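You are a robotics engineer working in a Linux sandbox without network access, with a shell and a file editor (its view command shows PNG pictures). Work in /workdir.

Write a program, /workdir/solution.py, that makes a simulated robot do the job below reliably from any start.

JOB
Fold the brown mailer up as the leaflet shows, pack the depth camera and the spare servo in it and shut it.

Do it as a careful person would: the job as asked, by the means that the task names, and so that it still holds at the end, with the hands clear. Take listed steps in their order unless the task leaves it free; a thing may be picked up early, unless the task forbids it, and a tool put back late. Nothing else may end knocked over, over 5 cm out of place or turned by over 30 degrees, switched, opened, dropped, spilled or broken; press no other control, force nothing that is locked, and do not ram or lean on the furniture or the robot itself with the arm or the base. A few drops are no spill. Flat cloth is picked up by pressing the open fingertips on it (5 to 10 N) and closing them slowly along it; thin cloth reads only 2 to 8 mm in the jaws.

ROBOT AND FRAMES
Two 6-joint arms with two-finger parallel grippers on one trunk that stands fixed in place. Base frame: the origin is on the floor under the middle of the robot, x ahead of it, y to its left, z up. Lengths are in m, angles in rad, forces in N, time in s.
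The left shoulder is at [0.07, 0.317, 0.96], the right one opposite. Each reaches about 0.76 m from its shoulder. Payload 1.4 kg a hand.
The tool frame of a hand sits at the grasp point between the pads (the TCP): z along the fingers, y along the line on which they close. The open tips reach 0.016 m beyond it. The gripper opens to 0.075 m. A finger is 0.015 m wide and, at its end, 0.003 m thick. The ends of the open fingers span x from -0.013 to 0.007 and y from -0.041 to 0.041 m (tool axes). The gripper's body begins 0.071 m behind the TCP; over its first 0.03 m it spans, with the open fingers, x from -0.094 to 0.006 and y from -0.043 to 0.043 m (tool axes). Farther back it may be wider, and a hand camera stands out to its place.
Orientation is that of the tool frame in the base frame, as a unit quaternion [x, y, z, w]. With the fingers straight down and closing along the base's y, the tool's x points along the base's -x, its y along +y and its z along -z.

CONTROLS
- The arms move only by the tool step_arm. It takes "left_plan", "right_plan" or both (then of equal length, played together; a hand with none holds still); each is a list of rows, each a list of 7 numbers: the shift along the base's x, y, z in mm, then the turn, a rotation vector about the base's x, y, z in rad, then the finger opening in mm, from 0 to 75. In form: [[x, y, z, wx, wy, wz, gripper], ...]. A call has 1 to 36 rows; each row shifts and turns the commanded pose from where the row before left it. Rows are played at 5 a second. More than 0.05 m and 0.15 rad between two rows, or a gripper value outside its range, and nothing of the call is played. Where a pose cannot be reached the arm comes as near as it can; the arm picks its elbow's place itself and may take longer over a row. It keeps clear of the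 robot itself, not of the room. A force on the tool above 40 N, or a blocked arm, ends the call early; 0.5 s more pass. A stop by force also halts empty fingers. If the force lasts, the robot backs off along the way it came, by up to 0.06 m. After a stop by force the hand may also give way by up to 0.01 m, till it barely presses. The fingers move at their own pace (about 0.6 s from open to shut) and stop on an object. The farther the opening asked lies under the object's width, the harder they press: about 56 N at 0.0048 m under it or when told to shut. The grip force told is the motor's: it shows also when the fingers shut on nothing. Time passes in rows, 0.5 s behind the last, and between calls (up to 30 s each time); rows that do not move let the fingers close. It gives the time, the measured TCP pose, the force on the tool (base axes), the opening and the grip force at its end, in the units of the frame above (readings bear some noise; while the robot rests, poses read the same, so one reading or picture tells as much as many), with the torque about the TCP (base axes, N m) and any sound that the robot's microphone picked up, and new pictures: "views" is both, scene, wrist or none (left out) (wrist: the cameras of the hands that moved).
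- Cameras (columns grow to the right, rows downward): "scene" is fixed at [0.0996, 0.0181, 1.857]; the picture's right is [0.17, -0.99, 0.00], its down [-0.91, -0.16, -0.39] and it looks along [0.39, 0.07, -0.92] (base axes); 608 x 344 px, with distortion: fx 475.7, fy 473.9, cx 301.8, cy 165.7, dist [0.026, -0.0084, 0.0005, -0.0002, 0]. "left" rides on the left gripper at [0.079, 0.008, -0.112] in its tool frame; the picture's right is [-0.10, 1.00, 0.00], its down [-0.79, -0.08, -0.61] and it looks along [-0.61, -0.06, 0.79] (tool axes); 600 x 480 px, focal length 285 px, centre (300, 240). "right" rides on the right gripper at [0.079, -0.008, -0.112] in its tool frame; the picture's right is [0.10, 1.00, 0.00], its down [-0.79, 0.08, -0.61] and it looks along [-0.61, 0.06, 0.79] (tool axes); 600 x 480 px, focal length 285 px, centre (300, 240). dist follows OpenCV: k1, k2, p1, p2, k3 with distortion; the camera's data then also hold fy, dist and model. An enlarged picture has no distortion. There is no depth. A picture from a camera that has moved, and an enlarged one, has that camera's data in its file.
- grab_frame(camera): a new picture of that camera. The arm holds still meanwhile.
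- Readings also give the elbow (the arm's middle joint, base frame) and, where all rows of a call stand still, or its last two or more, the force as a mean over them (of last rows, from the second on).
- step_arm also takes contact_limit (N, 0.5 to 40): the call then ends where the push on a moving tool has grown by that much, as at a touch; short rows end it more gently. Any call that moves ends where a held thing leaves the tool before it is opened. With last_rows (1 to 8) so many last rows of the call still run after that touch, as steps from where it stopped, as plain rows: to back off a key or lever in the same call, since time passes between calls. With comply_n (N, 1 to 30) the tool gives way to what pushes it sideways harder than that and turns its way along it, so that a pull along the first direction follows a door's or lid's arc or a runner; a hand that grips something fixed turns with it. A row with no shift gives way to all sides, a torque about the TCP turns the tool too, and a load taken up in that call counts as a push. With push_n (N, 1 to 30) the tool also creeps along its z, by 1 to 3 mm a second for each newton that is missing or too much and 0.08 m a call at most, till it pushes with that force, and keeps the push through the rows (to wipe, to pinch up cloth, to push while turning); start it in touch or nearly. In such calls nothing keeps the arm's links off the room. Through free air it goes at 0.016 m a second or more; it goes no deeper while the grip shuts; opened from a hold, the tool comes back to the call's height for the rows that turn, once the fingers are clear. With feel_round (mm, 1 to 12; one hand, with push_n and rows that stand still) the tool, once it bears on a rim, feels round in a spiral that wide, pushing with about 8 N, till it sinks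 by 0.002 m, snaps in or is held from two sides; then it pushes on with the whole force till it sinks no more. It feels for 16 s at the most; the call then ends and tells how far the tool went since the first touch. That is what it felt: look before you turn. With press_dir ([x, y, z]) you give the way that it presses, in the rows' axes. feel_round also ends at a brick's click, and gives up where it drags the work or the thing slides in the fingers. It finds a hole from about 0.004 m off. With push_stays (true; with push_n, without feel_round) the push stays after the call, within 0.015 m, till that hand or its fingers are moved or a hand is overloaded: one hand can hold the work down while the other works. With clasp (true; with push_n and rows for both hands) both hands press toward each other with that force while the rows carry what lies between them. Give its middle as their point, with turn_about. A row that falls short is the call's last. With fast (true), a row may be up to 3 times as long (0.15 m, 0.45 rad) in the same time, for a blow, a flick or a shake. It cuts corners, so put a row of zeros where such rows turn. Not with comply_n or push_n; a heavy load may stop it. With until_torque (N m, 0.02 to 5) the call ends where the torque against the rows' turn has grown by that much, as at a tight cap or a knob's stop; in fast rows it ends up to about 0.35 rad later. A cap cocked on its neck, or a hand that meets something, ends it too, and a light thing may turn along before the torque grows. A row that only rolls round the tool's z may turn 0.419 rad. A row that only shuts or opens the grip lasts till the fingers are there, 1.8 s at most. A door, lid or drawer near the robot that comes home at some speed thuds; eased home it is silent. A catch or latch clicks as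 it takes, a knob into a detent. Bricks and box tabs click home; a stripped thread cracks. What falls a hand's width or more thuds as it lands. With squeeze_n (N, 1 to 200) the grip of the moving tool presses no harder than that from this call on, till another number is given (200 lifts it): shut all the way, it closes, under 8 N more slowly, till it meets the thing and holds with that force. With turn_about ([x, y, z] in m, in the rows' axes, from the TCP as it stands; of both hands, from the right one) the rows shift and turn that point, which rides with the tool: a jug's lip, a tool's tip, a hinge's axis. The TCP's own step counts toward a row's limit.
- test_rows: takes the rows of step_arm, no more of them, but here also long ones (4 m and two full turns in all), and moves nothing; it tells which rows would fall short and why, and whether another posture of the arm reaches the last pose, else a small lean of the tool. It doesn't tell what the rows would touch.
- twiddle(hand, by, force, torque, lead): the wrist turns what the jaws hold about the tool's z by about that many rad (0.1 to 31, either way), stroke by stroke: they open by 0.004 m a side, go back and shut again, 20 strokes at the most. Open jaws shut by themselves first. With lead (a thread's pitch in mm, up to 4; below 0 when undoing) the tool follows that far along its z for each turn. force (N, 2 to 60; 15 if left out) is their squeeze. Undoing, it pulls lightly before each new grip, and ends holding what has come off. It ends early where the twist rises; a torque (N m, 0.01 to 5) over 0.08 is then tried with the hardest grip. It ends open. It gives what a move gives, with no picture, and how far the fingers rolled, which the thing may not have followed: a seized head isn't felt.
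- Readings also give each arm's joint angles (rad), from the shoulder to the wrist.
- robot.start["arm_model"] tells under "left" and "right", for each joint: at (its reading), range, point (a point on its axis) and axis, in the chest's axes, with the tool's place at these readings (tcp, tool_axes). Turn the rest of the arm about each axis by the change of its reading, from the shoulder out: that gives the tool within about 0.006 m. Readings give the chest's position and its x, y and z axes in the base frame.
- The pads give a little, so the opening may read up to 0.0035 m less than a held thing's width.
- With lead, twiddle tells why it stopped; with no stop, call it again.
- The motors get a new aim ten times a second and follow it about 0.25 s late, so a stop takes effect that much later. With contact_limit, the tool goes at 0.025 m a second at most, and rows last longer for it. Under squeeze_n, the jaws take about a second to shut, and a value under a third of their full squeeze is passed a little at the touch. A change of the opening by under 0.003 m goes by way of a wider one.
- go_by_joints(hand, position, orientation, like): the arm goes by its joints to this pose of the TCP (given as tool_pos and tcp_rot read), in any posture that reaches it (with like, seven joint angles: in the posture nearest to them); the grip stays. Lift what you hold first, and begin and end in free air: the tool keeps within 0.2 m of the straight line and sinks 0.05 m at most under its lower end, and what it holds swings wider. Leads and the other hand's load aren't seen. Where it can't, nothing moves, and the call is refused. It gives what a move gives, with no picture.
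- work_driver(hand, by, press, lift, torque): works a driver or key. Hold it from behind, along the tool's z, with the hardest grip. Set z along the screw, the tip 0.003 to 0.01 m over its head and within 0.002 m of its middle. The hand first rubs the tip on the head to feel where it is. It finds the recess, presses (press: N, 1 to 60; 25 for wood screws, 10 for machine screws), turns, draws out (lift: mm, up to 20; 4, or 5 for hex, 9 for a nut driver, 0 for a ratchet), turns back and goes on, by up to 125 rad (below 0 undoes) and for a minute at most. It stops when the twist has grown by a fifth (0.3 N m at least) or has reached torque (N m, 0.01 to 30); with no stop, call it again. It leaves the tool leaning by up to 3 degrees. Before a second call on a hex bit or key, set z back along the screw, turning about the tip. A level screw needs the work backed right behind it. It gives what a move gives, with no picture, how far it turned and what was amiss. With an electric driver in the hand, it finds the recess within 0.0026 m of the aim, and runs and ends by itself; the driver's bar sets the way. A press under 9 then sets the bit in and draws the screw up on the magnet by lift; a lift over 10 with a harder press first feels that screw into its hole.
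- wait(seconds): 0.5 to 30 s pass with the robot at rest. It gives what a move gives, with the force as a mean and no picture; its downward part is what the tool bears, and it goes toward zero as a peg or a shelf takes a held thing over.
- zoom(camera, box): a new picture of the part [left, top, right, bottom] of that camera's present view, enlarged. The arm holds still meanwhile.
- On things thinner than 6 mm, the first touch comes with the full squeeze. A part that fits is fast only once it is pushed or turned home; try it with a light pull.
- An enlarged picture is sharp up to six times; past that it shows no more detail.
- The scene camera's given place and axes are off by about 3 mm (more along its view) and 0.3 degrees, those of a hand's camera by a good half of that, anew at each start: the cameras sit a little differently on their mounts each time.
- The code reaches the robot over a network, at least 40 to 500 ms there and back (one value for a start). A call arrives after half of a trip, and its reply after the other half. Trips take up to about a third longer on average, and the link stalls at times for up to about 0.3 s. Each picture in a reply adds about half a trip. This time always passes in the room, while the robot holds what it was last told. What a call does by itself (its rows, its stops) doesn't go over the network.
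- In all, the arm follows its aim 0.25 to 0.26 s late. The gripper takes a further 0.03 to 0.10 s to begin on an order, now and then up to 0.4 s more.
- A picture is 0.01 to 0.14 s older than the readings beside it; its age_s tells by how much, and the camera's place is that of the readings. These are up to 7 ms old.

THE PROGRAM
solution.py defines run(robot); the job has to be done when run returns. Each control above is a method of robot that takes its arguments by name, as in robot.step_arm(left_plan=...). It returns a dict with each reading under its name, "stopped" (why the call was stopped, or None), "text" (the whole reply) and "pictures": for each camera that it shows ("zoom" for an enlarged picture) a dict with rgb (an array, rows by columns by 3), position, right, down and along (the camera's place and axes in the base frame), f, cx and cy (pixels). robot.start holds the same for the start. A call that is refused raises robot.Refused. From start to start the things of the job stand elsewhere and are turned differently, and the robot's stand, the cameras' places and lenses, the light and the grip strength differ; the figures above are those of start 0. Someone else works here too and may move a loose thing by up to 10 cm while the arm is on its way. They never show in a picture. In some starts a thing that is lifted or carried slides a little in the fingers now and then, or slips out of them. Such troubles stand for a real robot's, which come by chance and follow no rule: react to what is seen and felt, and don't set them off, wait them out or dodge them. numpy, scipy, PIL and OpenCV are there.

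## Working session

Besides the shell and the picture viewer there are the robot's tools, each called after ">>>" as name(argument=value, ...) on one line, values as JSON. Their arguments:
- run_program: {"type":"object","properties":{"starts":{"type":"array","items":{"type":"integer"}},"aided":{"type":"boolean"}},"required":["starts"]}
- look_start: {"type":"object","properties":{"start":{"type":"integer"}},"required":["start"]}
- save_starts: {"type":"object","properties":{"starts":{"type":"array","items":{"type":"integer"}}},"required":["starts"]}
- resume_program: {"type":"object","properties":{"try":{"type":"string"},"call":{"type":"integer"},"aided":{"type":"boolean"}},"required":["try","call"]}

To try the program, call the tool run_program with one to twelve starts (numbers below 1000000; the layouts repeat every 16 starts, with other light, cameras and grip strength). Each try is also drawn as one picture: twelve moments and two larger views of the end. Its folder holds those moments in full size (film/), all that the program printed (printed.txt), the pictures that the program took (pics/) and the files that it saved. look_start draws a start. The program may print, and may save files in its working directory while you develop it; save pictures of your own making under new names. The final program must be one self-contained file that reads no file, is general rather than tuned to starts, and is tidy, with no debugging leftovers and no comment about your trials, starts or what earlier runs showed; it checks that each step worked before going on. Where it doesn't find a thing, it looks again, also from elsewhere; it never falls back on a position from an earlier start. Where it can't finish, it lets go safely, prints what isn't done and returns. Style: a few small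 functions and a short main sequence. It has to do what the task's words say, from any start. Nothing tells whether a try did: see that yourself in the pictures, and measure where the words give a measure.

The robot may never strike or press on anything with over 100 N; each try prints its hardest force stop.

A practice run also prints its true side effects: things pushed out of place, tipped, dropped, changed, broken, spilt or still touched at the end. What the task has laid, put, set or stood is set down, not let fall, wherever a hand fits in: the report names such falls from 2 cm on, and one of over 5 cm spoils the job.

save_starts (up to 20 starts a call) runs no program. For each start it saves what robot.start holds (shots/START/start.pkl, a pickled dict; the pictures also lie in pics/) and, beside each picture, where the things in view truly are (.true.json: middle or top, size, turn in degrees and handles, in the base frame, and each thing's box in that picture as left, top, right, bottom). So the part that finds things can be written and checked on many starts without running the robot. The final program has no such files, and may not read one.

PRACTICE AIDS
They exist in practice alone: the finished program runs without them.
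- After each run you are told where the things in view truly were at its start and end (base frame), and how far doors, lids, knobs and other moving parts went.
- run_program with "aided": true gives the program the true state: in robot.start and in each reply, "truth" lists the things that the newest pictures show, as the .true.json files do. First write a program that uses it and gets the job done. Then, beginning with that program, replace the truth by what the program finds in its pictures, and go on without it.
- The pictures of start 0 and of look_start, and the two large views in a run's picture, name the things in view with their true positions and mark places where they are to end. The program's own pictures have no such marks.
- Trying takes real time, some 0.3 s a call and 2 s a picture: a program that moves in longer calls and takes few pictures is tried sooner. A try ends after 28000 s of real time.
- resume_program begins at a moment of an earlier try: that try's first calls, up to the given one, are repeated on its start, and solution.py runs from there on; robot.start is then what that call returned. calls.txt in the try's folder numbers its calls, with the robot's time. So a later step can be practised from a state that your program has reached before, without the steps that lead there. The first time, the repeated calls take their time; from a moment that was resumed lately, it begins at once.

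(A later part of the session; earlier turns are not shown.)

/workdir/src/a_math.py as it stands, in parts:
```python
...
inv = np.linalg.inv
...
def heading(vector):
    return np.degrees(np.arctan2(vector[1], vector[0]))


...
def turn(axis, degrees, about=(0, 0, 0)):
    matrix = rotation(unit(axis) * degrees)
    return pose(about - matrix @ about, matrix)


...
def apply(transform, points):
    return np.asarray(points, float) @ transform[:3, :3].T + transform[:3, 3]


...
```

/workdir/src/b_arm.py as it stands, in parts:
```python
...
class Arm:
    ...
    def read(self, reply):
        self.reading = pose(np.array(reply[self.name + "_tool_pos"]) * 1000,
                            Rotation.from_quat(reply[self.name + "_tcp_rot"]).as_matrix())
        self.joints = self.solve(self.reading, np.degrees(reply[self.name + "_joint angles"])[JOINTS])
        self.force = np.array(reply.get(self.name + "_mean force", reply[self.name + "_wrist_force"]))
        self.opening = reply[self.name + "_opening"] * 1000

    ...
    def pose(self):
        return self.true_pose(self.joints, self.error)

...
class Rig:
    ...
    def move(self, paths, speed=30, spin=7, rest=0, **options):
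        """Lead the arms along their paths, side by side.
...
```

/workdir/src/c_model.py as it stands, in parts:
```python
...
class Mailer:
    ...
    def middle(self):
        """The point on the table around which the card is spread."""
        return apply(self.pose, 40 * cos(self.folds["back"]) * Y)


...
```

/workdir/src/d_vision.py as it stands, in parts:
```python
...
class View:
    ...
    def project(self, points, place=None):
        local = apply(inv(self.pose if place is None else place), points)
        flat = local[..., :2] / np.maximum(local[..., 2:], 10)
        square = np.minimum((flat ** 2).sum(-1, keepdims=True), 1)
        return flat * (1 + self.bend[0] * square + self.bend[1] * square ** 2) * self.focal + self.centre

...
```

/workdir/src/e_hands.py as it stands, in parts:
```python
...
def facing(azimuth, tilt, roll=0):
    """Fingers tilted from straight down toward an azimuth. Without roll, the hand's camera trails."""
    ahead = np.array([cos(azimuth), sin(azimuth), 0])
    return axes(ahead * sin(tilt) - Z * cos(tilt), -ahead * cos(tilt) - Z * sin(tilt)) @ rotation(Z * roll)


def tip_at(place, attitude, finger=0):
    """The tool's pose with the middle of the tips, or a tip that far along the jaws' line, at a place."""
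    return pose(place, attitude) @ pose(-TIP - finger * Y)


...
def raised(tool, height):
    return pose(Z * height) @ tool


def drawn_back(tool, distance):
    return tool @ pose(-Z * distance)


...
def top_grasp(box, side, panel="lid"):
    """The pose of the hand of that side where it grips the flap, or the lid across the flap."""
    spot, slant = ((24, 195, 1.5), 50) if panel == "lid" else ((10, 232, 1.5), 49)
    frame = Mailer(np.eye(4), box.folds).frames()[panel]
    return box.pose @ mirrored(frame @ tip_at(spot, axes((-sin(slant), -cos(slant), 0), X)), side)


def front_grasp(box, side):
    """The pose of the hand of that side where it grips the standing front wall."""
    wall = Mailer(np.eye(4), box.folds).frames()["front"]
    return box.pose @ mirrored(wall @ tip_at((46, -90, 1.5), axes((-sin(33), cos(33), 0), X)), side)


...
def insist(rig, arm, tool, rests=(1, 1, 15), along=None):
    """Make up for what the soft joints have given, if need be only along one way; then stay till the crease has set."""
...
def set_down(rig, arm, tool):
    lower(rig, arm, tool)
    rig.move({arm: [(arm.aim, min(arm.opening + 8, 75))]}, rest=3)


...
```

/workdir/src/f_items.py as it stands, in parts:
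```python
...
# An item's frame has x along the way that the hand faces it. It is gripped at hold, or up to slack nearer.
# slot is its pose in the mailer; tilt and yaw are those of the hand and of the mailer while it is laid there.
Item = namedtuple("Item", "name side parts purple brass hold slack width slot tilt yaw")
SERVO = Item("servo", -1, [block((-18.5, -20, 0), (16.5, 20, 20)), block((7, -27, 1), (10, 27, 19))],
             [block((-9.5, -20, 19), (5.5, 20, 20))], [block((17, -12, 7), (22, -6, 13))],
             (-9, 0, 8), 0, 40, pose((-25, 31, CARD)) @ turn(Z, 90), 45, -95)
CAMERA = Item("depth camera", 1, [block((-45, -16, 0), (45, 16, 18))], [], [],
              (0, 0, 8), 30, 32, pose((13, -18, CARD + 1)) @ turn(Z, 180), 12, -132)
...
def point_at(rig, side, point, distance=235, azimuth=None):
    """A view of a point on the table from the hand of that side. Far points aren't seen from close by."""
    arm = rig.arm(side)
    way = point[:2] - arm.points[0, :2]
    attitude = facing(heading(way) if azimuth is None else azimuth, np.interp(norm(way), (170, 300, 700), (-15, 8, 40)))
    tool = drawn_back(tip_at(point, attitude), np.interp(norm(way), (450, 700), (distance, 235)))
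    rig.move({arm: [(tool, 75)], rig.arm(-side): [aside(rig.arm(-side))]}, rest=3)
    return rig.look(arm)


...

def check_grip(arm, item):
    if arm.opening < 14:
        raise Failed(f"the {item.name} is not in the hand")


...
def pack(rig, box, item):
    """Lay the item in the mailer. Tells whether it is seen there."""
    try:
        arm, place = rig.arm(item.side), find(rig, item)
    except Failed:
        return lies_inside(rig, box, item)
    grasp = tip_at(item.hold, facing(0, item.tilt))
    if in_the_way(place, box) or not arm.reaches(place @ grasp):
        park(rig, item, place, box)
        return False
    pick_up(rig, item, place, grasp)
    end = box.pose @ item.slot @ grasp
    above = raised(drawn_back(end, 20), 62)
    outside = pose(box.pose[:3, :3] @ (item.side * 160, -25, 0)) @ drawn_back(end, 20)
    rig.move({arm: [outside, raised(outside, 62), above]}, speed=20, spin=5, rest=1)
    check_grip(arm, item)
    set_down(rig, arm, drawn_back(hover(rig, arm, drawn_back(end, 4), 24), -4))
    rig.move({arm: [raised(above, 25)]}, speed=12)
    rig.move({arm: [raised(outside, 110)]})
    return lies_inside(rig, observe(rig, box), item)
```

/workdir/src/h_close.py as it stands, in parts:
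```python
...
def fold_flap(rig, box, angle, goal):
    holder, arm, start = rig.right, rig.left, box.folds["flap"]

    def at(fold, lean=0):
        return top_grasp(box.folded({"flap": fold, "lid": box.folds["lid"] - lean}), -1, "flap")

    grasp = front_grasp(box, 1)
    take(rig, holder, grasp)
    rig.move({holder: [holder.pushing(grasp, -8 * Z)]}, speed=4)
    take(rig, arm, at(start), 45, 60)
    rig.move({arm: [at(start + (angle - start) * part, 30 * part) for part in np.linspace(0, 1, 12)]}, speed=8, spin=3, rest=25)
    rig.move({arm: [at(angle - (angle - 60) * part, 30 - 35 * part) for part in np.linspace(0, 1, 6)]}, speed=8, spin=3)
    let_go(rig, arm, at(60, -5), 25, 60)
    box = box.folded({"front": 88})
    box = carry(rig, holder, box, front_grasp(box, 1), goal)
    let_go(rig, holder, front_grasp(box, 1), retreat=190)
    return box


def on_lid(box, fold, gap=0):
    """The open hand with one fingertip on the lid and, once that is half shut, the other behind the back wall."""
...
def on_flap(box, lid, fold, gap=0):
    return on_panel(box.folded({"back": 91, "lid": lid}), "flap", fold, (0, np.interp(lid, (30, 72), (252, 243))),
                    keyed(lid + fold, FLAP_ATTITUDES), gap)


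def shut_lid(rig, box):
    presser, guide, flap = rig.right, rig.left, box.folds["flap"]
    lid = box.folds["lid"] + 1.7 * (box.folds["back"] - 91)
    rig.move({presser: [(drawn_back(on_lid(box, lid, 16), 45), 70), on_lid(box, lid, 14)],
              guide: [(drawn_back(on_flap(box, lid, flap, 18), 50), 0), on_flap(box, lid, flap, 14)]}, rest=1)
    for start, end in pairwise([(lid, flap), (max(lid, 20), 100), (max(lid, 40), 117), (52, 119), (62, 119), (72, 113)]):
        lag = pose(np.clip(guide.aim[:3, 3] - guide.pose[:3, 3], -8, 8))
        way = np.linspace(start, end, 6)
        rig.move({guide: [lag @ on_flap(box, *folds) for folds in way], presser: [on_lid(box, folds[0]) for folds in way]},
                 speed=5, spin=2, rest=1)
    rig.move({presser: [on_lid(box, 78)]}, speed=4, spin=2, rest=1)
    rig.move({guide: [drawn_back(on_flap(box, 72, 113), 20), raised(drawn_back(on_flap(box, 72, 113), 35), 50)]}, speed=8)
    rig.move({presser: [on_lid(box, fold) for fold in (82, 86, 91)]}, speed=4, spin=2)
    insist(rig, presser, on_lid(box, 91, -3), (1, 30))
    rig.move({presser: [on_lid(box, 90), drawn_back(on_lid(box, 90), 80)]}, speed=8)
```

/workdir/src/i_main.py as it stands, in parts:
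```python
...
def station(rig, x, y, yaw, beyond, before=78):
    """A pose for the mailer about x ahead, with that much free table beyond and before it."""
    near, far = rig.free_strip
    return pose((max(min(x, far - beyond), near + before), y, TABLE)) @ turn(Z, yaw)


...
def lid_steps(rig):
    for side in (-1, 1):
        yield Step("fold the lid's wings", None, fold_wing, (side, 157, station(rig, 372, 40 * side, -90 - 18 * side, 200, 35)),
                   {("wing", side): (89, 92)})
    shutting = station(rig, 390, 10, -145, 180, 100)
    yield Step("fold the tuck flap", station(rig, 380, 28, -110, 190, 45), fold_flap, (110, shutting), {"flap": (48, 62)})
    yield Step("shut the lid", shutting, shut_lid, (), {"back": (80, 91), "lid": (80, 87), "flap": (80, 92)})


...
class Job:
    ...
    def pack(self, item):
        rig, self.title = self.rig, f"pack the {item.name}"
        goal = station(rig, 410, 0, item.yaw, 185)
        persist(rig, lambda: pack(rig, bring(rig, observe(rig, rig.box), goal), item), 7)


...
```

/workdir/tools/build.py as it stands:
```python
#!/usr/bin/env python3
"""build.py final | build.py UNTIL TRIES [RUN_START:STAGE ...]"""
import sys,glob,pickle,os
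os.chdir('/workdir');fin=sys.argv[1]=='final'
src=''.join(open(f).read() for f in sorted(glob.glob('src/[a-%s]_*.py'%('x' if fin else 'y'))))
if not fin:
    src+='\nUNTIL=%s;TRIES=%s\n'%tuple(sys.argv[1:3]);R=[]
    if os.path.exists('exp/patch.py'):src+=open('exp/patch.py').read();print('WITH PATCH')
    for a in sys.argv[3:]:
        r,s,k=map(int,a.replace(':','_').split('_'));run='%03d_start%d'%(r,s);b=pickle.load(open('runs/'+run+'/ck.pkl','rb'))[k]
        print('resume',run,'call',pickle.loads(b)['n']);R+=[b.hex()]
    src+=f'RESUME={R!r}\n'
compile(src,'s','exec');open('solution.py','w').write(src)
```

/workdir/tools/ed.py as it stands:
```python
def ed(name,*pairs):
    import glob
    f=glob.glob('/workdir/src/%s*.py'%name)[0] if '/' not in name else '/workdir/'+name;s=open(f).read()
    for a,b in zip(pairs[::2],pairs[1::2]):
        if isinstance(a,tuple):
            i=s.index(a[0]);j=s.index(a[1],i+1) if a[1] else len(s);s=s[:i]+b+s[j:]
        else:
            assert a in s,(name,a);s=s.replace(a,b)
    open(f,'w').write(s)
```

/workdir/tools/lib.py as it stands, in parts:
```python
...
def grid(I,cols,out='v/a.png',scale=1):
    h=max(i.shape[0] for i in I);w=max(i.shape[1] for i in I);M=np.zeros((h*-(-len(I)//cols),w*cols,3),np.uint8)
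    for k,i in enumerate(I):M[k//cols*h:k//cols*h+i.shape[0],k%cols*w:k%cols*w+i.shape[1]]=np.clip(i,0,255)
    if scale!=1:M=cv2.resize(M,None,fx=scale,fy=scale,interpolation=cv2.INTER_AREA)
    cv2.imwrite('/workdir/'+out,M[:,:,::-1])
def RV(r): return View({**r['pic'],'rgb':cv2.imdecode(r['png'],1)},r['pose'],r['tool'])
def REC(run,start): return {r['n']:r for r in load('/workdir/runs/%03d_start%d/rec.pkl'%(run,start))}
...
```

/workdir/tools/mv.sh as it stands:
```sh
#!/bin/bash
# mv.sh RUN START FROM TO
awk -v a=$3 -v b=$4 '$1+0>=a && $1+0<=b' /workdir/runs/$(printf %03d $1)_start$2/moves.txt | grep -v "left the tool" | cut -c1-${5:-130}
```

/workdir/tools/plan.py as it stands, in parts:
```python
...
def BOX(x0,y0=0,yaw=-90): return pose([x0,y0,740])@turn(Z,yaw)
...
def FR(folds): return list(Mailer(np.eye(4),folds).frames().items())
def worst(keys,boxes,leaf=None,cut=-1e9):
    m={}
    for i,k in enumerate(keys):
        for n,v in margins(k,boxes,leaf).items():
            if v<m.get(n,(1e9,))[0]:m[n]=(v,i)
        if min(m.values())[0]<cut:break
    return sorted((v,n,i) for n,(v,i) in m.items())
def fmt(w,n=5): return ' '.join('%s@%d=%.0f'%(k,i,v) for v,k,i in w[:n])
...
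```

```bash
cd /workdir && sed -i 's/(170, 300, 700), (-15, 8, 40)/(170, 300, 700), (-10, 8, 40)/' src/f_items.py; cat tools/inbox.py; python3 tools/inbox.py 060; for s in 24 16 27; do tail -9 runs/060_start$s/moves.txt | head -5| cut -c1-150; done; ls runs/060_start34 runs/060_start34/film
```

```text
exec(open('/workdir/tools/lib.py').read())
for d in sorted(glob.glob('/workdir/runs/%s_*/rec.pkl'%sys.argv[1])):
    o=[]
    for r in load(d):
        if len(r.get('places',[]))==4:
            k=r['item'][-5:]
            for kk in (['servo'] if k=='servo' else ['servo','amera']):
                P=inv(r['B'])@r['items'][kk][0];o+=['%s(%.0f %.0f z%.0f %.0f)'%(kk[0],P[0,3],P[1,3],r['items'][kk][1]['centre'][2]*1000-740,heading(P[:,0]))]
    if o:print(d.split('/')[-2],*o)
060_start16 s(-22 30 z13 89) s(-23 29 z13 89) a(13 -16 z12 1)
060_start22 s(-26 29 z13 91) s(-34 26 z13 80) a(29 -10 z12 -0)
060_start23 s(-27 30 z13 90) s(-28 27 z13 89) a(15 -18 z12 180)
060_start24 s(-24 30 z13 88) s(-26 28 z13 89) a(14 -17 z12 1)
060_start27 s(-24 30 z13 89) s(-26 27 z13 88) a(14 -17 z12 180)
060_start28 s(-26 30 z13 90)
060_start34 s(-28 30 z13 91) s(-30 27 z13 91) a(14 -17 z12 -179)
060_start36 s(-27 30 z13 91) s(-28 27 z13 90) a(15 -18 z12 1)
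479 shut_lid r(10 19 63)g69.9 F=86 flap=94 lid=84
480 insist r(10 21 61)g70.1 flap=92 lid=87
481 insist r(11 23 60)g70.1 flap=91 lid=88
482 shut_lid r(55 37 126)g69.9
483 observe l(-92 -159 196) r(124 151 198)
552 shut_lid r(-8 17 65)g70.5 F=84 flap=94 lid=83
553 insist r(-7 18 63)g70.5 lid=85
554 insist r(-6 20 60)g70.5 flap=91 lid=88
555 shut_lid r(36 33 128)g70.5
556 observe l(-109 -162 197) r(109 145 200)
507 shut_lid r(7 14 66)g70.0 flap=96 lid=81
508 insist r(7 16 64)g70.0 flap=95 lid=83
509 insist r(8 21 60)g70.0 flap=92 lid=88
510 shut_lid r(53 34 129)g69.9
511 observe l(-86 -166 196) r(116 153 199)
runs/060_start34:
calls.txt
ck.pkl
film
film.png
log.txt
moves.txt
pics
printed.txt
rec.pkl
solution.py

runs/060_start34/film:
00_0s.png
01_49s.png
02_101s.png
03_144s.png
04_207s.png
05_292s.png
06_462s.png
07_647s.png
08_798s.png
09_936s.png
10_1162s.png
11_1317s.png
```

```bash
cd /workdir && cat > /tmp/a.py <<'E'
exec(open('/workdir/tools/lib.py').read())
R=REC(60,34)
for n,r in R.items():
    if n>430:print(n,*['%s(%.0f %.0f z%.0f %.0f)'%(k[0],*(inv(r['B'])@v[0])[:2,3],v[1]['centre'][2]*1000-740,heading((inv(r['B'])@v[0])[:,0])) for k,v in r['items'].items()],end=' | ')
I=[]
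for RR,n in((R,535),(R,536),(R,551),(R,552)):
    r=RR[n];v=RV(r);c=v.project(apply(r['B'],(0,0,50))).astype(int);I.append(cv2.warpAffine(cv2.imdecode(r['png'],1),np.array([[-1.6,0,200+1.6*c[0]],[0,-1.6,170+1.6*c[1]]]),(400,340)))
grid(I,2)
E
python3 /tmp/a.py
```

```text
431 s(-30 27 z13 91) a(14 -17 z12 -179) | 432 s(-30 27 z13 91) a(14 -17 z12 -179) | 435 s(-30 27 z13 91) a(14 -17 z12 -179) | 455 s(-29 26 z13 91) a(14 -19 z12 -179) | 456 s(-29 26 z13 91) a(14 -19 z12 -179) | 475 s(-29 26 z13 90) a(14 -18 z12 180) | 476 s(-29 26 z13 90) a(14 -18 z12 180) | 485 s(-23 3 z13 91) a(22 -33 z12 180) | 487 s(-23 3 z13 91) a(22 -33 z12 180) | 496 s(-24 3 z13 90) a(21 -34 z12 180) | 497 s(-24 3 z13 90) a(21 -34 z12 180) | 506 s(-21 3 z13 90) a(23 -33 z12 180) | 507 s(-21 3 z13 90) a(23 -33 z12 180) | 516 s(-21 4 z13 90) a(23 -34 z12 180) | 517 s(-21 4 z13 90) a(23 -34 z12 180) | 535 s(-22 4 z13 91) a(23 -32 z12 -179) | 536 s(-22 4 z13 91) a(23 -32 z12 -179) | 551 s(-21 3 z13 91) a(23 -33 z12 -179) | 552 s(-21 3 z13 91) a(23 -33 z12 -179) | 
```

View /workdir/v/a.png

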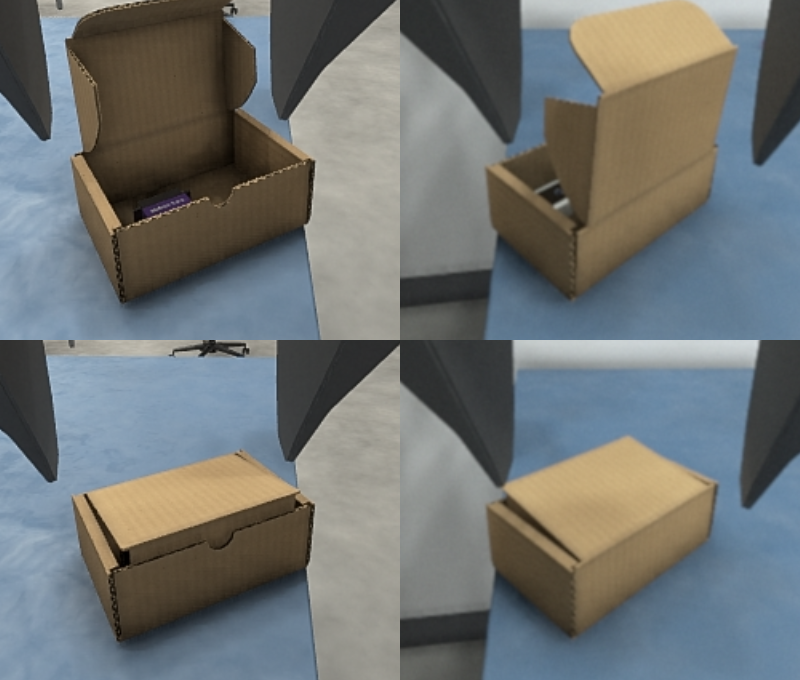

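```bash
cd /workdir && tools/mv.sh 60 22 431 452 150; tools/mv.sh 60 23 418 430 150; tools/mv.sh 60 22 348 360 150;  cat runs/060_start22/printed.txt | head; sed -n '432,442p' runs/060_start22/calls.txt | cut -c1-200
```

```text
431   depth camera (388 -391 9)e(1 3 -0)
432 pick_up r(310 234 57)g56.1
433 hover r(309 236 37)g56.1
434 insist r(314 233 33)g56.1
435 lower r(313 233 8)g56.1
436 pick_up r(312 233 8)g31.0
437 pick_up r(307 236 25)g31.0
438 pack r(25 -8 96)F(8 -1 -3)g31.0 d(-14 -7 -3) Rw=2
439 hover r(25 -9 50)F(1 -0 12)g31.3 Ri=85 Rt=95
440 insist r(25 -9 44)F(2 0 12)g31.3
441 !! stopped in row 9 (right hand): the force on the tool changed by as much as was asked; the commanded pose now lies on the row's line, as far alo
441 lower r(24 -9 26)F(7 -1 0)g31.3 Rt=94
442 set_down r(23 -9 26)g39.4
443 pack r(28 -10 115)g39.4
444 pack r(192 -26 140)g39.4
445 observe l(-122 -130 196) r(155 131 194)
448  see (415 13 -133) e(-0 -0 -0) mf0.00 Rt=83/94 Ri=97/86
449 lies_insi l(-118 -246 241) r(129 -46 144)
450 lies_insi r(35 -47 146)
451   depth camera (393 7 -133)e(5 8 -0)
452 lies_insi r(134 -48 144)
418   depth camera (375 -406 -2)e(2 0 -0)
419 pick_up r(334 242 56)g56.0
420 hover r(334 243 35)g56.0
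421 insist r(333 242 32)g56.0
422 lower r(332 241 7)g56.0
423 pick_up r(332 241 7)g31.1
424 pick_up r(333 242 23)g31.1
425 pack r(15 -15 95)g31.1
426 hover r(13 -15 43)g31.1
427 insist r(15 -16 40)g31.1
428 lower r(14 -16 10)g31.1
429 set_down r(14 -16 11)g39.0
430 pack r(15 -14 116)g39.0
348   servo (379 403 -49)e(-1 3 4)
349 pick_up l(-409 -45 54)g63.9
350 hover l(-410 -45 33)g63.9
351 insist l(-411 -45 32)g63.9
352 lower l(-411 -45 9)g63.9
353 pick_up l(-411 -45 9)g40.0
354 pick_up l(-412 -46 23)g40.0
356 play l(-402 -47 23)
356 park l(-402 -47 23)
356 FAILED the servo is not in the hand
357 back_off l(-402 -47 24) r(264 -98 245)
358 back_off l(-400 -49 23)
359 back_off l(-402 -56 119)
360 back_off r(261 -94 247)
432 1104.5 s step_arm
433 1106.3 s step_arm
434 1107.8 s step_arm
435 1110.8 s step_arm
436 1112.9 s step_arm
437 1114.8 s step_arm
438 1121.9 s step_arm
439 1124.2 s step_arm
440 1125.8 s step_arm
441 1128.6 s step_arm
442 1131.2 s step_arm
```

```bash
cd /workdir; grep -n "CAMERA = " -A1 old/v2/*.py | cut -c1-200; cat tools/dry.py | head -70
```

```text
old/v2/f_items.py:11:CAMERA = Item("depth camera", 1, [block((-45, -16, 0), (45, 16, 18))], [], [],
old/v2/f_items.py-12-              (0, 0, 8), 28, 32, pose((16, -16, CARD + 1)) @ turn(Z, 180), 12, -132)
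exec(open('/workdir/tools/plan.py').read())
EDGE={2:350,**dict.fromkeys((0,9,11,14),300),**dict.fromkeys((4,7,8,13,15),250),**dict.fromkeys((1,3,6,10),200),5:150,12:150}
def truth(s):
    T={t['name']:t for f in glob.glob('/workdir/shots/%d/pics/*true.json'%s) for t in json.load(open(f))['things']}
    return {n[-5:]:pose([T[n]['centre'][0]*1000,T[n]['centre'][1]*1000,740])@turn(Z,T[n]['yaw']+90*(n=='spare servo')) for n in('brown mailer','spare servo','depth camera')}
class Dry(Rig):
    def __init__(s,n):
        S=load('/workdir/shots/%d/start.pkl'%n);s.left,s.right=s.arms=Arm(S,'left'),Arm(S,'right');s.rows=[];s.box=None;s.n=0;s.heard='';s.T=truth(n)
        s.free_strip=(EDGE[n],{5:575,12:610}.get(n,EDGE[n]+450))
    def look(s,a):return None
    def play(s,rows,opt):
        g=f=sys._getframe(2);s.n+=1
        while g and not isinstance(B:=g.f_locals.get('box',g.f_locals.get('blank')),Mailer):g=g.f_back
        for i in range(len(next(iter(rows.values())))):
            for a in rows:a.row_to(*rows[a][i]);a.joints=a.aim_joints+1e-6;a.opening=max(a.grip,2.5)
            s.rows.append((('%s:%d'%(f.f_code.co_name,f.f_lineno),s.n,B),{k:(s.arm(k).aim,s.arm(k).grip) for k in SIDES}))
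        s.heard='click'
    def report(s,before,after,limit=0.5):
        by={};out=[]
        for tag,h in s.rows:by.setdefault(tag,[]).append(h)
        last='obse'
        for (tag,_,box),H in by.items():
            box=box or before;panels=last[:4]=='obse' or tag[:4] in('obse','lies','poin','pack','pick');last=tag
            F=FR(box.folds) if panels else []
            K=[(F,{k:(inv(box.pose)@T,g,{'x':0,**({'front':45,'lid':45,'flap':45} if tag[:4]=='take' else {})}) for k,(T,g) in h.items()}) for h in H[::-max(1,len(H)//12)]]
            w=[x for x in worst(K,[box.pose],s.free_strip[1]-5-box.pose[0,3]) if x[0]<limit]
            if w and fmt(w,1)[-2:] not in ''.join(out[-1:]):out+=['%s[%d] %s'%(tag,len(K),fmt(w,3))]
        s.rows=[];return out
Arm.pushing=lambda s,t,f,finger=0:t
def observe(rig,box,doubtful=()):
    rig.move({a:[(beside(a,box),75)] for a in rig.arms});rig.box=box;return box
def find(rig,item):
    point_at(rig,item.side,np.array([420,-item.side*350,TABLE]));return rig.T[item.name[-5:]]
def parking_place(rig,item,place,box):
    P=pose((max(rig.free_strip[0]+85,380),-item.side*max(402,295-item.side*box.middle()[1]),TABLE));point_at(rig,item.side,P[:3,3]);rig.T[item.name[-5:]]=P@turn(Z,0);return P
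match=lambda v,i,p:p[0];check_grip=lambda *a:0
def survey(rig,blank):
    n=''
    for vp in SURVEY:
        goals={a:beside(a,blank,*vp) for a in rig.arms}
        arms=[a for a in goals if a.reaches(goals[a])];n+=''.join(a.name[0] for a in arms)+' '
        rig.move({a:[(goals[a] if a in arms else a.aim,75)] for a in goals},speed=40)
    if n.count('lr')<len(SURVEY):print('  survey',n)
    return observe(rig,blank)
def find_blank(rig):
    rig.move({a:[(aside(a),75)] for a in rig.arms});return Mailer(rig.T['ailer'])
def dry(n,full=True):
    print('layout',n);r=Dry(n);j=Job(r)
    def go(f,*a):
        b=r.box or Mailer(r.T['ailer']);f(*a)
        for l in r.report(b,r.box):print('  ',j.title[-12:],l)
    go(j.lay_out)
    if full:
        for st in tray_steps(r,j.near):go(j.do,st)
        for it in ITEMS:go(j.pack,it)
        for st in lid_steps(r):go(j.do,st)
if __name__=='__main__':
    for a in sys.argv[1:]:
        try:dry(int(a.rstrip('f')),a[-1]=='f')
        except Failed as e:print('  FAILED',e)
```

```bash
cd /workdir && cat > /tmp/a.py <<'E'
exec(open('/workdir/tools/plan.py').read())
base={'front':89,'back':88,'lid':0,'flap':12}
for s in(-1,1):base.update({('wing',s):0,('outer',s):90,('top',s):80,('inner',s):99,('back ear',s):90,('front ear',s):90})
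F=FR(base)
for yaw in(-132,-120,-110,-100,-90):
  for tilt,lean in((12,0),(12,5),(25,0),(35,0)):
    end=turn(X,lean,(13,-18,4))@CAMERA.slot@tip_at(CAMERA.hold,facing(0,tilt));above=raised(drawn_back(end,20),62)
    K=[(F,{1:(T,g,{'floor':50})}) for T,g in((end,39),(drawn_back(end,20),39),(above,39),(raised(above,25),39))]
    w=[a for a in worst(K,[BOX(410,0,yaw),BOX(430,0,yaw)],185) if 'face' not in a[1]];print(yaw,tilt,lean,fmt(w,5))
E
python3 /tmp/a.py
```

```text
-132 12 0 Rfront@0=-1 Rflap@3=18 Rwrist@0=18 Rlid@0=23 Rback@0=23
-132 12 5 Rfront@1=-2 Rreach@3=26 Rflap@3=28 Rlid@0=29 R(top,-1)@0=29
-132 25 0 Rfront@0=-1 Rflap@3=17 Rwrist@0=18 Rback@0=23 Rlid@0=23
-132 35 0 Rfront@0=-1 R(inner,1)@1=15 R(top,1)@1=16 Rflap@3=17 Rwrist@0=18
-120 12 0 Rfront@0=-1 Rwrist@0=7 Rflap@3=18 Rlid@0=23 Rback@0=23
-120 12 5 Rfront@1=-2 Rwrist@0=26 Rflap@3=28 Rlid@0=29 R(top,-1)@0=29
-120 25 0 Rfront@0=-1 Rwrist@0=6 Rflap@3=17 Rback@0=23 Rlid@0=23
-120 35 0 Rfront@0=-1 Rwrist@0=7 R(inner,1)@1=15 R(top,1)@1=16 Rflap@3=17
-110 12 0 Rwrist@0=-2 Rfront@0=-1 Rflap@3=18 Rlid@0=23 Rback@0=23
-110 12 5 Rfront@1=-2 Rwrist@0=17 Rflap@3=28 Rlid@0=29 R(top,-1)@0=29
-110 25 0 Rwrist@0=-3 Rfront@0=-1 Rflap@3=17 Rback@0=23 Rlid@0=23
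-110 35 0 Rwrist@0=-3 Rfront@0=-1 R(inner,1)@1=15 R(top,1)@1=16 Rflap@3=17
-100 12 0 Rwrist@0=-10 Rfront@0=-1 Rflap@3=18 Rlid@0=23 Rback@0=23
-100 12 5 Rfront@1=-2 Rwrist@0=8 Rflap@3=28 Rlid@0=29 R(top,-1)@0=29
-100 25 0 Rwrist@0=-11 Rfront@0=-1 Rflap@3=17 Rback@0=23 Rlid@0=23
-100 35 0 Rwrist@0=-11 Rfront@0=-1 R(inner,1)@1=15 R(top,1)@1=16 Rflap@3=17
-90 12 0 Rwrist@0=-16 Rfront@0=-1 Rflap@3=18 Rlid@0=23 Rback@0=23
-90 12 5 Rfront@1=-2 Rwrist@0=1 Rflap@3=28 Rlid@0=29 R(top,-1)@0=29
-90 25 0 Rwrist@0=-18 Rfront@0=-1 Rflap@3=17 Rback@0=23 Rlid@0=23
-90 35 0 Rwrist@0=-18 Rfront@0=-1 R(inner,1)@1=15 R(top,1)@1=16 Rflap@3=17
```

```bash
cd /workdir && sed -n 70,169p src/g_steps.py
```

```text
        rig.move({pusher: [at(fold) for fold in folds], holder: [holder.pushing(hold, -force * Z)]}, speed=10)
    insist(rig, pusher, at(angle))
    rig.move({pusher: [at(fold, 0) for fold in np.arange(angle - 5, 75, -10)] + [at(72, 8), drawn_back(at(72, 8), 90)]}, speed=20)
    rig.move({holder: [hold, drawn_back(hold, 10), drawn_back(hold, 95), *way_in[::-1]]})


EAR_ATTITUDES = {"front ear": {0: (121, 31, -69), 160: (204, 45, -20)},
                 "back ear": {0: (200, 58, 52), 55: (137, 58, 60), 110: (118, 59, 47), 170: (127, 48, -15)}}


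def fold_ear(rig, box, ear, side, angle):
    arm, start = rig.arm(side), box.folds[ear, side]

    def at(fold, gap=0):
        return on_panel(box, (ear, side), fold, (115, -91) if ear == "front ear" else (116, 76),
                        keyed(fold, EAR_ATTITUDES[ear]), gap, side)

    rig.move({arm: [(drawn_back(at(start, 18), 60), 0)]}, rest=1)
    rig.move({arm: [at(start, 16)]}, speed=20, rest=1)
    for folds in np.array_split(np.linspace(start, angle, 15), 3):
        rig.move({arm: [at(fold) for fold in folds]}, speed=8, spin=2)
    insist(rig, arm, at(angle))
    rig.move({arm: [at(fold) for fold in np.arange(angle - 10, 90, -15)] + [at(85, 10), raised(at(85, 25), 70)]}, speed=20, spin=4)


def fold_ears(rig, box, side, goal):
    holder = rig.arm(-side)
    take(rig, holder, front_grasp(box, -side))
    box = box.folded({"front": 84})
    grasp = front_grasp(box, -side)
    rig.move({holder: [grasp, holder.pushing(grasp, -8 * Z)]}, speed=4, spin=2)
    for ear, angle in (("back ear", 172), ("front ear", 163)):
        if box.folds[ear, side] < 85:
            fold_ear(rig, box.folded({"back": 85}), ear, side, angle)
    box = box.folded({"front": 89})
    rig.move({holder: [holder.pushing(front_grasp(box, -side), -8 * Z)]}, speed=4, spin=2)
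    box = carry(rig, holder, box, front_grasp(box, -side), goal)
    let_go(rig, holder, front_grasp(box, -side))
    return box


def on_side(box, side, folds, spot, tilt, opening=None):
    """Pose and opening with the inner finger on the inner wall; unless told, the other backs the outer wall."""
    frames = Mailer(np.eye(4), zip((("outer", 1), ("top", 1), ("inner", 1)), folds)).frames()
    place = apply(frames["inner", 1], (spot, -5, -1))
    if opening is None:
        opening = (85.5 - place[0]) / cos(tilt)
    return box.place(tip_at(place, rotation(Y * tilt) @ facing(90, min(36, folds[0] * 0.7)), opening / 2), side), opening


def raise_side(rig, box, side):
    holder, arm, grasp = rig.arm(-side), rig.arm(side), lid_grasp(box, -side)

    def at(fold, spot=195):
        return on_side(box, side, (fold, min(9, fold), min(8, fold)), spot, 57, 0)[0]

    rig.move({arm: [(raised(at(0, 232), 60), 0), raised(at(0, 232), 20)]})
    take(rig, holder, grasp, 50, 70)
    rig.move({holder: [raised(turn(box.pose[:3, 1], -10 * side, box.pose[:3, 3]) @ grasp, 25)],
              arm: [raised(at(0, 232), 14)]}, speed=10, spin=3, rest=1)
    rig.move({arm: [raised(at(0, 192), 14)]}, speed=10)
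    rig.move({arm: [at(12)], holder: [raised(grasp, -1)]}, speed=6, spin=2)
    rig.move({arm: [at(fold) for fold in range(20, 91, 10)]}, speed=12, spin=2, rest=20)
    rig.move({arm: [at(fold) for fold in range(80, 29, -10)] + [at(30, 235), raised(at(30, 235), 50)]}, speed=20, spin=4)
    let_go(rig, holder, grasp, 50, 70)


def seat_tab(rig, arm, tool):
    """Squeeze the rolled wall shut and stroke it down with a light grip till its tab clicks."""
    for squeeze in (14, 18, 22):
        rig.move({arm: [(arm.aim, 20), tool]}, speed=3, rest=3, squeeze_n=200)
        rig.move({arm: [(tool, 0)]}, rest=20)
        rig.move({arm: [tool]}, rest=4, squeeze_n=squeeze)
        rig.move({arm: [arm.pushing(tool, -(squeeze + 4) * Z)]}, speed=2, rest=10)
        if "click" in rig.heard:
            break
    rig.move({arm: [(arm.pose, 0), (arm.pose, 30)]}, speed=4, rest=4)
    rig.move({arm: [drawn_back(tool, 70)]}, speed=20, squeeze_n=200)


def roll_side(rig, box, side):
    holder, arm = rig.arm(-side), rig.arm(side)
    slack, upright, eased = [raised(lid_grasp(box.folded({"back": fold, "lid": 0}), -side), -1)
                             for fold in (87 if box.folds["outer", -side] > 80 else 82, 92, 90)]

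    def at(*key):
        return on_side(box, side, *key)

    rig.heard = ""
    rig.move({arm: [at((40, 0, 0), 270, 57, 0), at((25, 0, 0), 245, 57, 0), at((25, 0, 0), 205, 57, 0)]})
    take(rig, holder, lid_grasp(box, -side), 50, 70)
    rig.move({holder: [slack]}, speed=6, spin=2)
    rig.move({arm: [at((fold, 8, 7), 195, 57, 0) for fold in range(40, 91, 10)]}, speed=12, spin=2)
    rig.move({arm: [at((90, 28, 12), 185, 45, 0), at((90, 43, 12), 180, 35, 55), at((90, 63, 12), 178, 35, 55)]}, speed=8, spin=2)
    rig.move({holder: [upright]}, speed=6, spin=2)
    rig.move({arm: [at((90, 88, 12), 178, 33, 48), at((90, 105, 15), 178, 25)]}, speed=5, spin=2, rest=20)
    rig.move({arm: [at((90, 98, 40), 190, 10), at((90, 95, 55), 194, 0)], holder: [upright, eased]}, speed=6, spin=3)
    rig.move({arm: [at((90, 90, 70), 198, 0)]}, speed=3, rest=3)
    seat_tab(rig, arm, at((90, 90, 90), 193, 0)[0])
    let_go(rig, holder, eased, 50, 70)
```

```bash
cd /workdir && python3 - <<'E'
exec(open('tools/ed.py').read())
ed('e_hands','''def front_grasp(box, side):
    """The pose of the hand of that side where it grips the standing front wall."""''','''def front_grasp(box, side, out=46):
    """The pose of the hand of that side where it grips the standing front wall, that far from its middle."""''','tip_at((46, -90, 1.5)','tip_at((out, -90, 1.5)','((10, 232, 1.5), 49)','((22, 232, 1.5), 49)')
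ed('h_close','front_grasp(box, 1)','front_grasp(box, 1, 32)',
('def shut_lid',None),'''def tuck_in(rig, box, lid):
    """Lower the lid, while the other hand keeps the flap bent, till the flap is behind the front wall."""
    presser, guide, flap = rig.right, rig.left, box.folds["flap"]
    rig.move({guide: [(drawn_back(on_flap(box, lid, flap, 18), 50), 0), on_flap(box, lid, flap, 14)]}, rest=1)
    for start, end in pairwise([(lid, flap), (max(lid, 20), 100), (max(lid, 40), 117), (52, 119), (62, 119), (72, 113)]):
        lag = pose(np.clip(guide.aim[:3, 3] - guide.pose[:3, 3], -8, 8))
        way = np.linspace(start, end, 6)
        rig.move({guide: [lag @ on_flap(box, *folds) for folds in way], presser: [on_lid(box, folds[0]) for folds in way]},
                 speed=5, spin=2, rest=1)
    rig.move({presser: [on_lid(box, 78)]}, speed=4, spin=2, rest=1)
    rig.move({guide: [drawn_back(on_flap(box, 72, 113), 20), raised(drawn_back(on_flap(box, 72, 113), 35), 50)]}, speed=8)


def shut_lid(rig, box):
    presser, lid = rig.right, box.folds["lid"] + 1.7 * (box.folds["back"] - 91)
    rig.move({presser: [(drawn_back(on_lid(box, lid, 16), 45), 70), on_lid(box, lid, 14)]}, rest=1)
    if lid < 72:
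        tuck_in(rig, box, lid)
    rig.move({presser: [on_lid(box, fold) for fold in (82, 86, 91)]}, speed=4, spin=2)
    insist(rig, presser, on_lid(box, 91, -3), (1, 1, 30))
    rig.move({presser: [on_lid(box, 90), drawn_back(on_lid(box, 90), 80)]}, speed=8)
''')
ed('i_main','"lid": (80, 87)','"lid": (86, 89)','station(rig, 410, 0, item.yaw, 185)','station(rig, 410, 0, item.yaw, 185, 110)')
ed('f_items',('    outside = pose(box.pose','    check_grip(arm, item)\n    set_down(rig, arm, drawn'),'''    outside, rim = (pose(box.pose[:3, 0] * item.side * out) @ above for out in (200, 130))
    rig.move({arm: [raised(outside, -62), rim, above]}, speed=22, spin=5, rest=1)
''','rig.move({arm: [raised(outside, 110)]})','rig.move({arm: [raised(outside, 48)]})','12, -132)','12, -129)')
E
sed -i 's/^def observe(rig,box,doubtful=()):/def observe(rig,box,doubtful=()):/' tools/dry.py; python3 tools/dry.py 2f 12f 6f 2>&1 | grep -i "layout\|servo\|camera\|flap\|lid\|FAIL\|Error" | cut -c1-140
```

```text
layout 2
   he tuck flap fold_flap:40[12] arms@0=-1
layout 12
   depth camera pack:164[13] Rbase@7=-6
   depth camera pack:168[7] Rbase@0=-4
   he tuck flap fold_flap:40[12] arms@0=-1
layout 6
   depth camera pack:164[13] Rbase@7=-6
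   depth camera pack:168[7] Rbase@0=-4
   he tuck flap fold_flap:40[12] arms@0=-1
```

```bash
cd /workdir && python3 - <<'E'
exec(open('tools/ed.py').read())
ed('f_items','''# slot is its pose in the mailer; tilt and yaw are those of the hand and of the mailer while it is laid there.''','''# slot is its pose in the mailer; tilt is the hand's and site the mailer's while it is laid there.''','slot tilt yaw")','slot tilt site")','45, -95)','45, (410, 0, -95))','12, -129)','12, (438, 0, -130))')
ed('i_main','station(rig, 410, 0, item.yaw, 185, 110)','station(rig, *item.site, 150, 100)')
E
python3 tools/dry.py 2f 5f 6f 2>&1 | grep -i "layout\|servo\|camera\|flap\|lid\|FAIL\|Error\|wings" | cut -c1-140; python3 tools/build.py 17 3
```

```text
layout 2
   he tuck flap fold_flap:40[12] arms@0=-1
layout 5
   he tuck flap fold_flap:40[12] arms@0=-1
layout 6
   he tuck flap fold_flap:40[12] arms@0=-1
```

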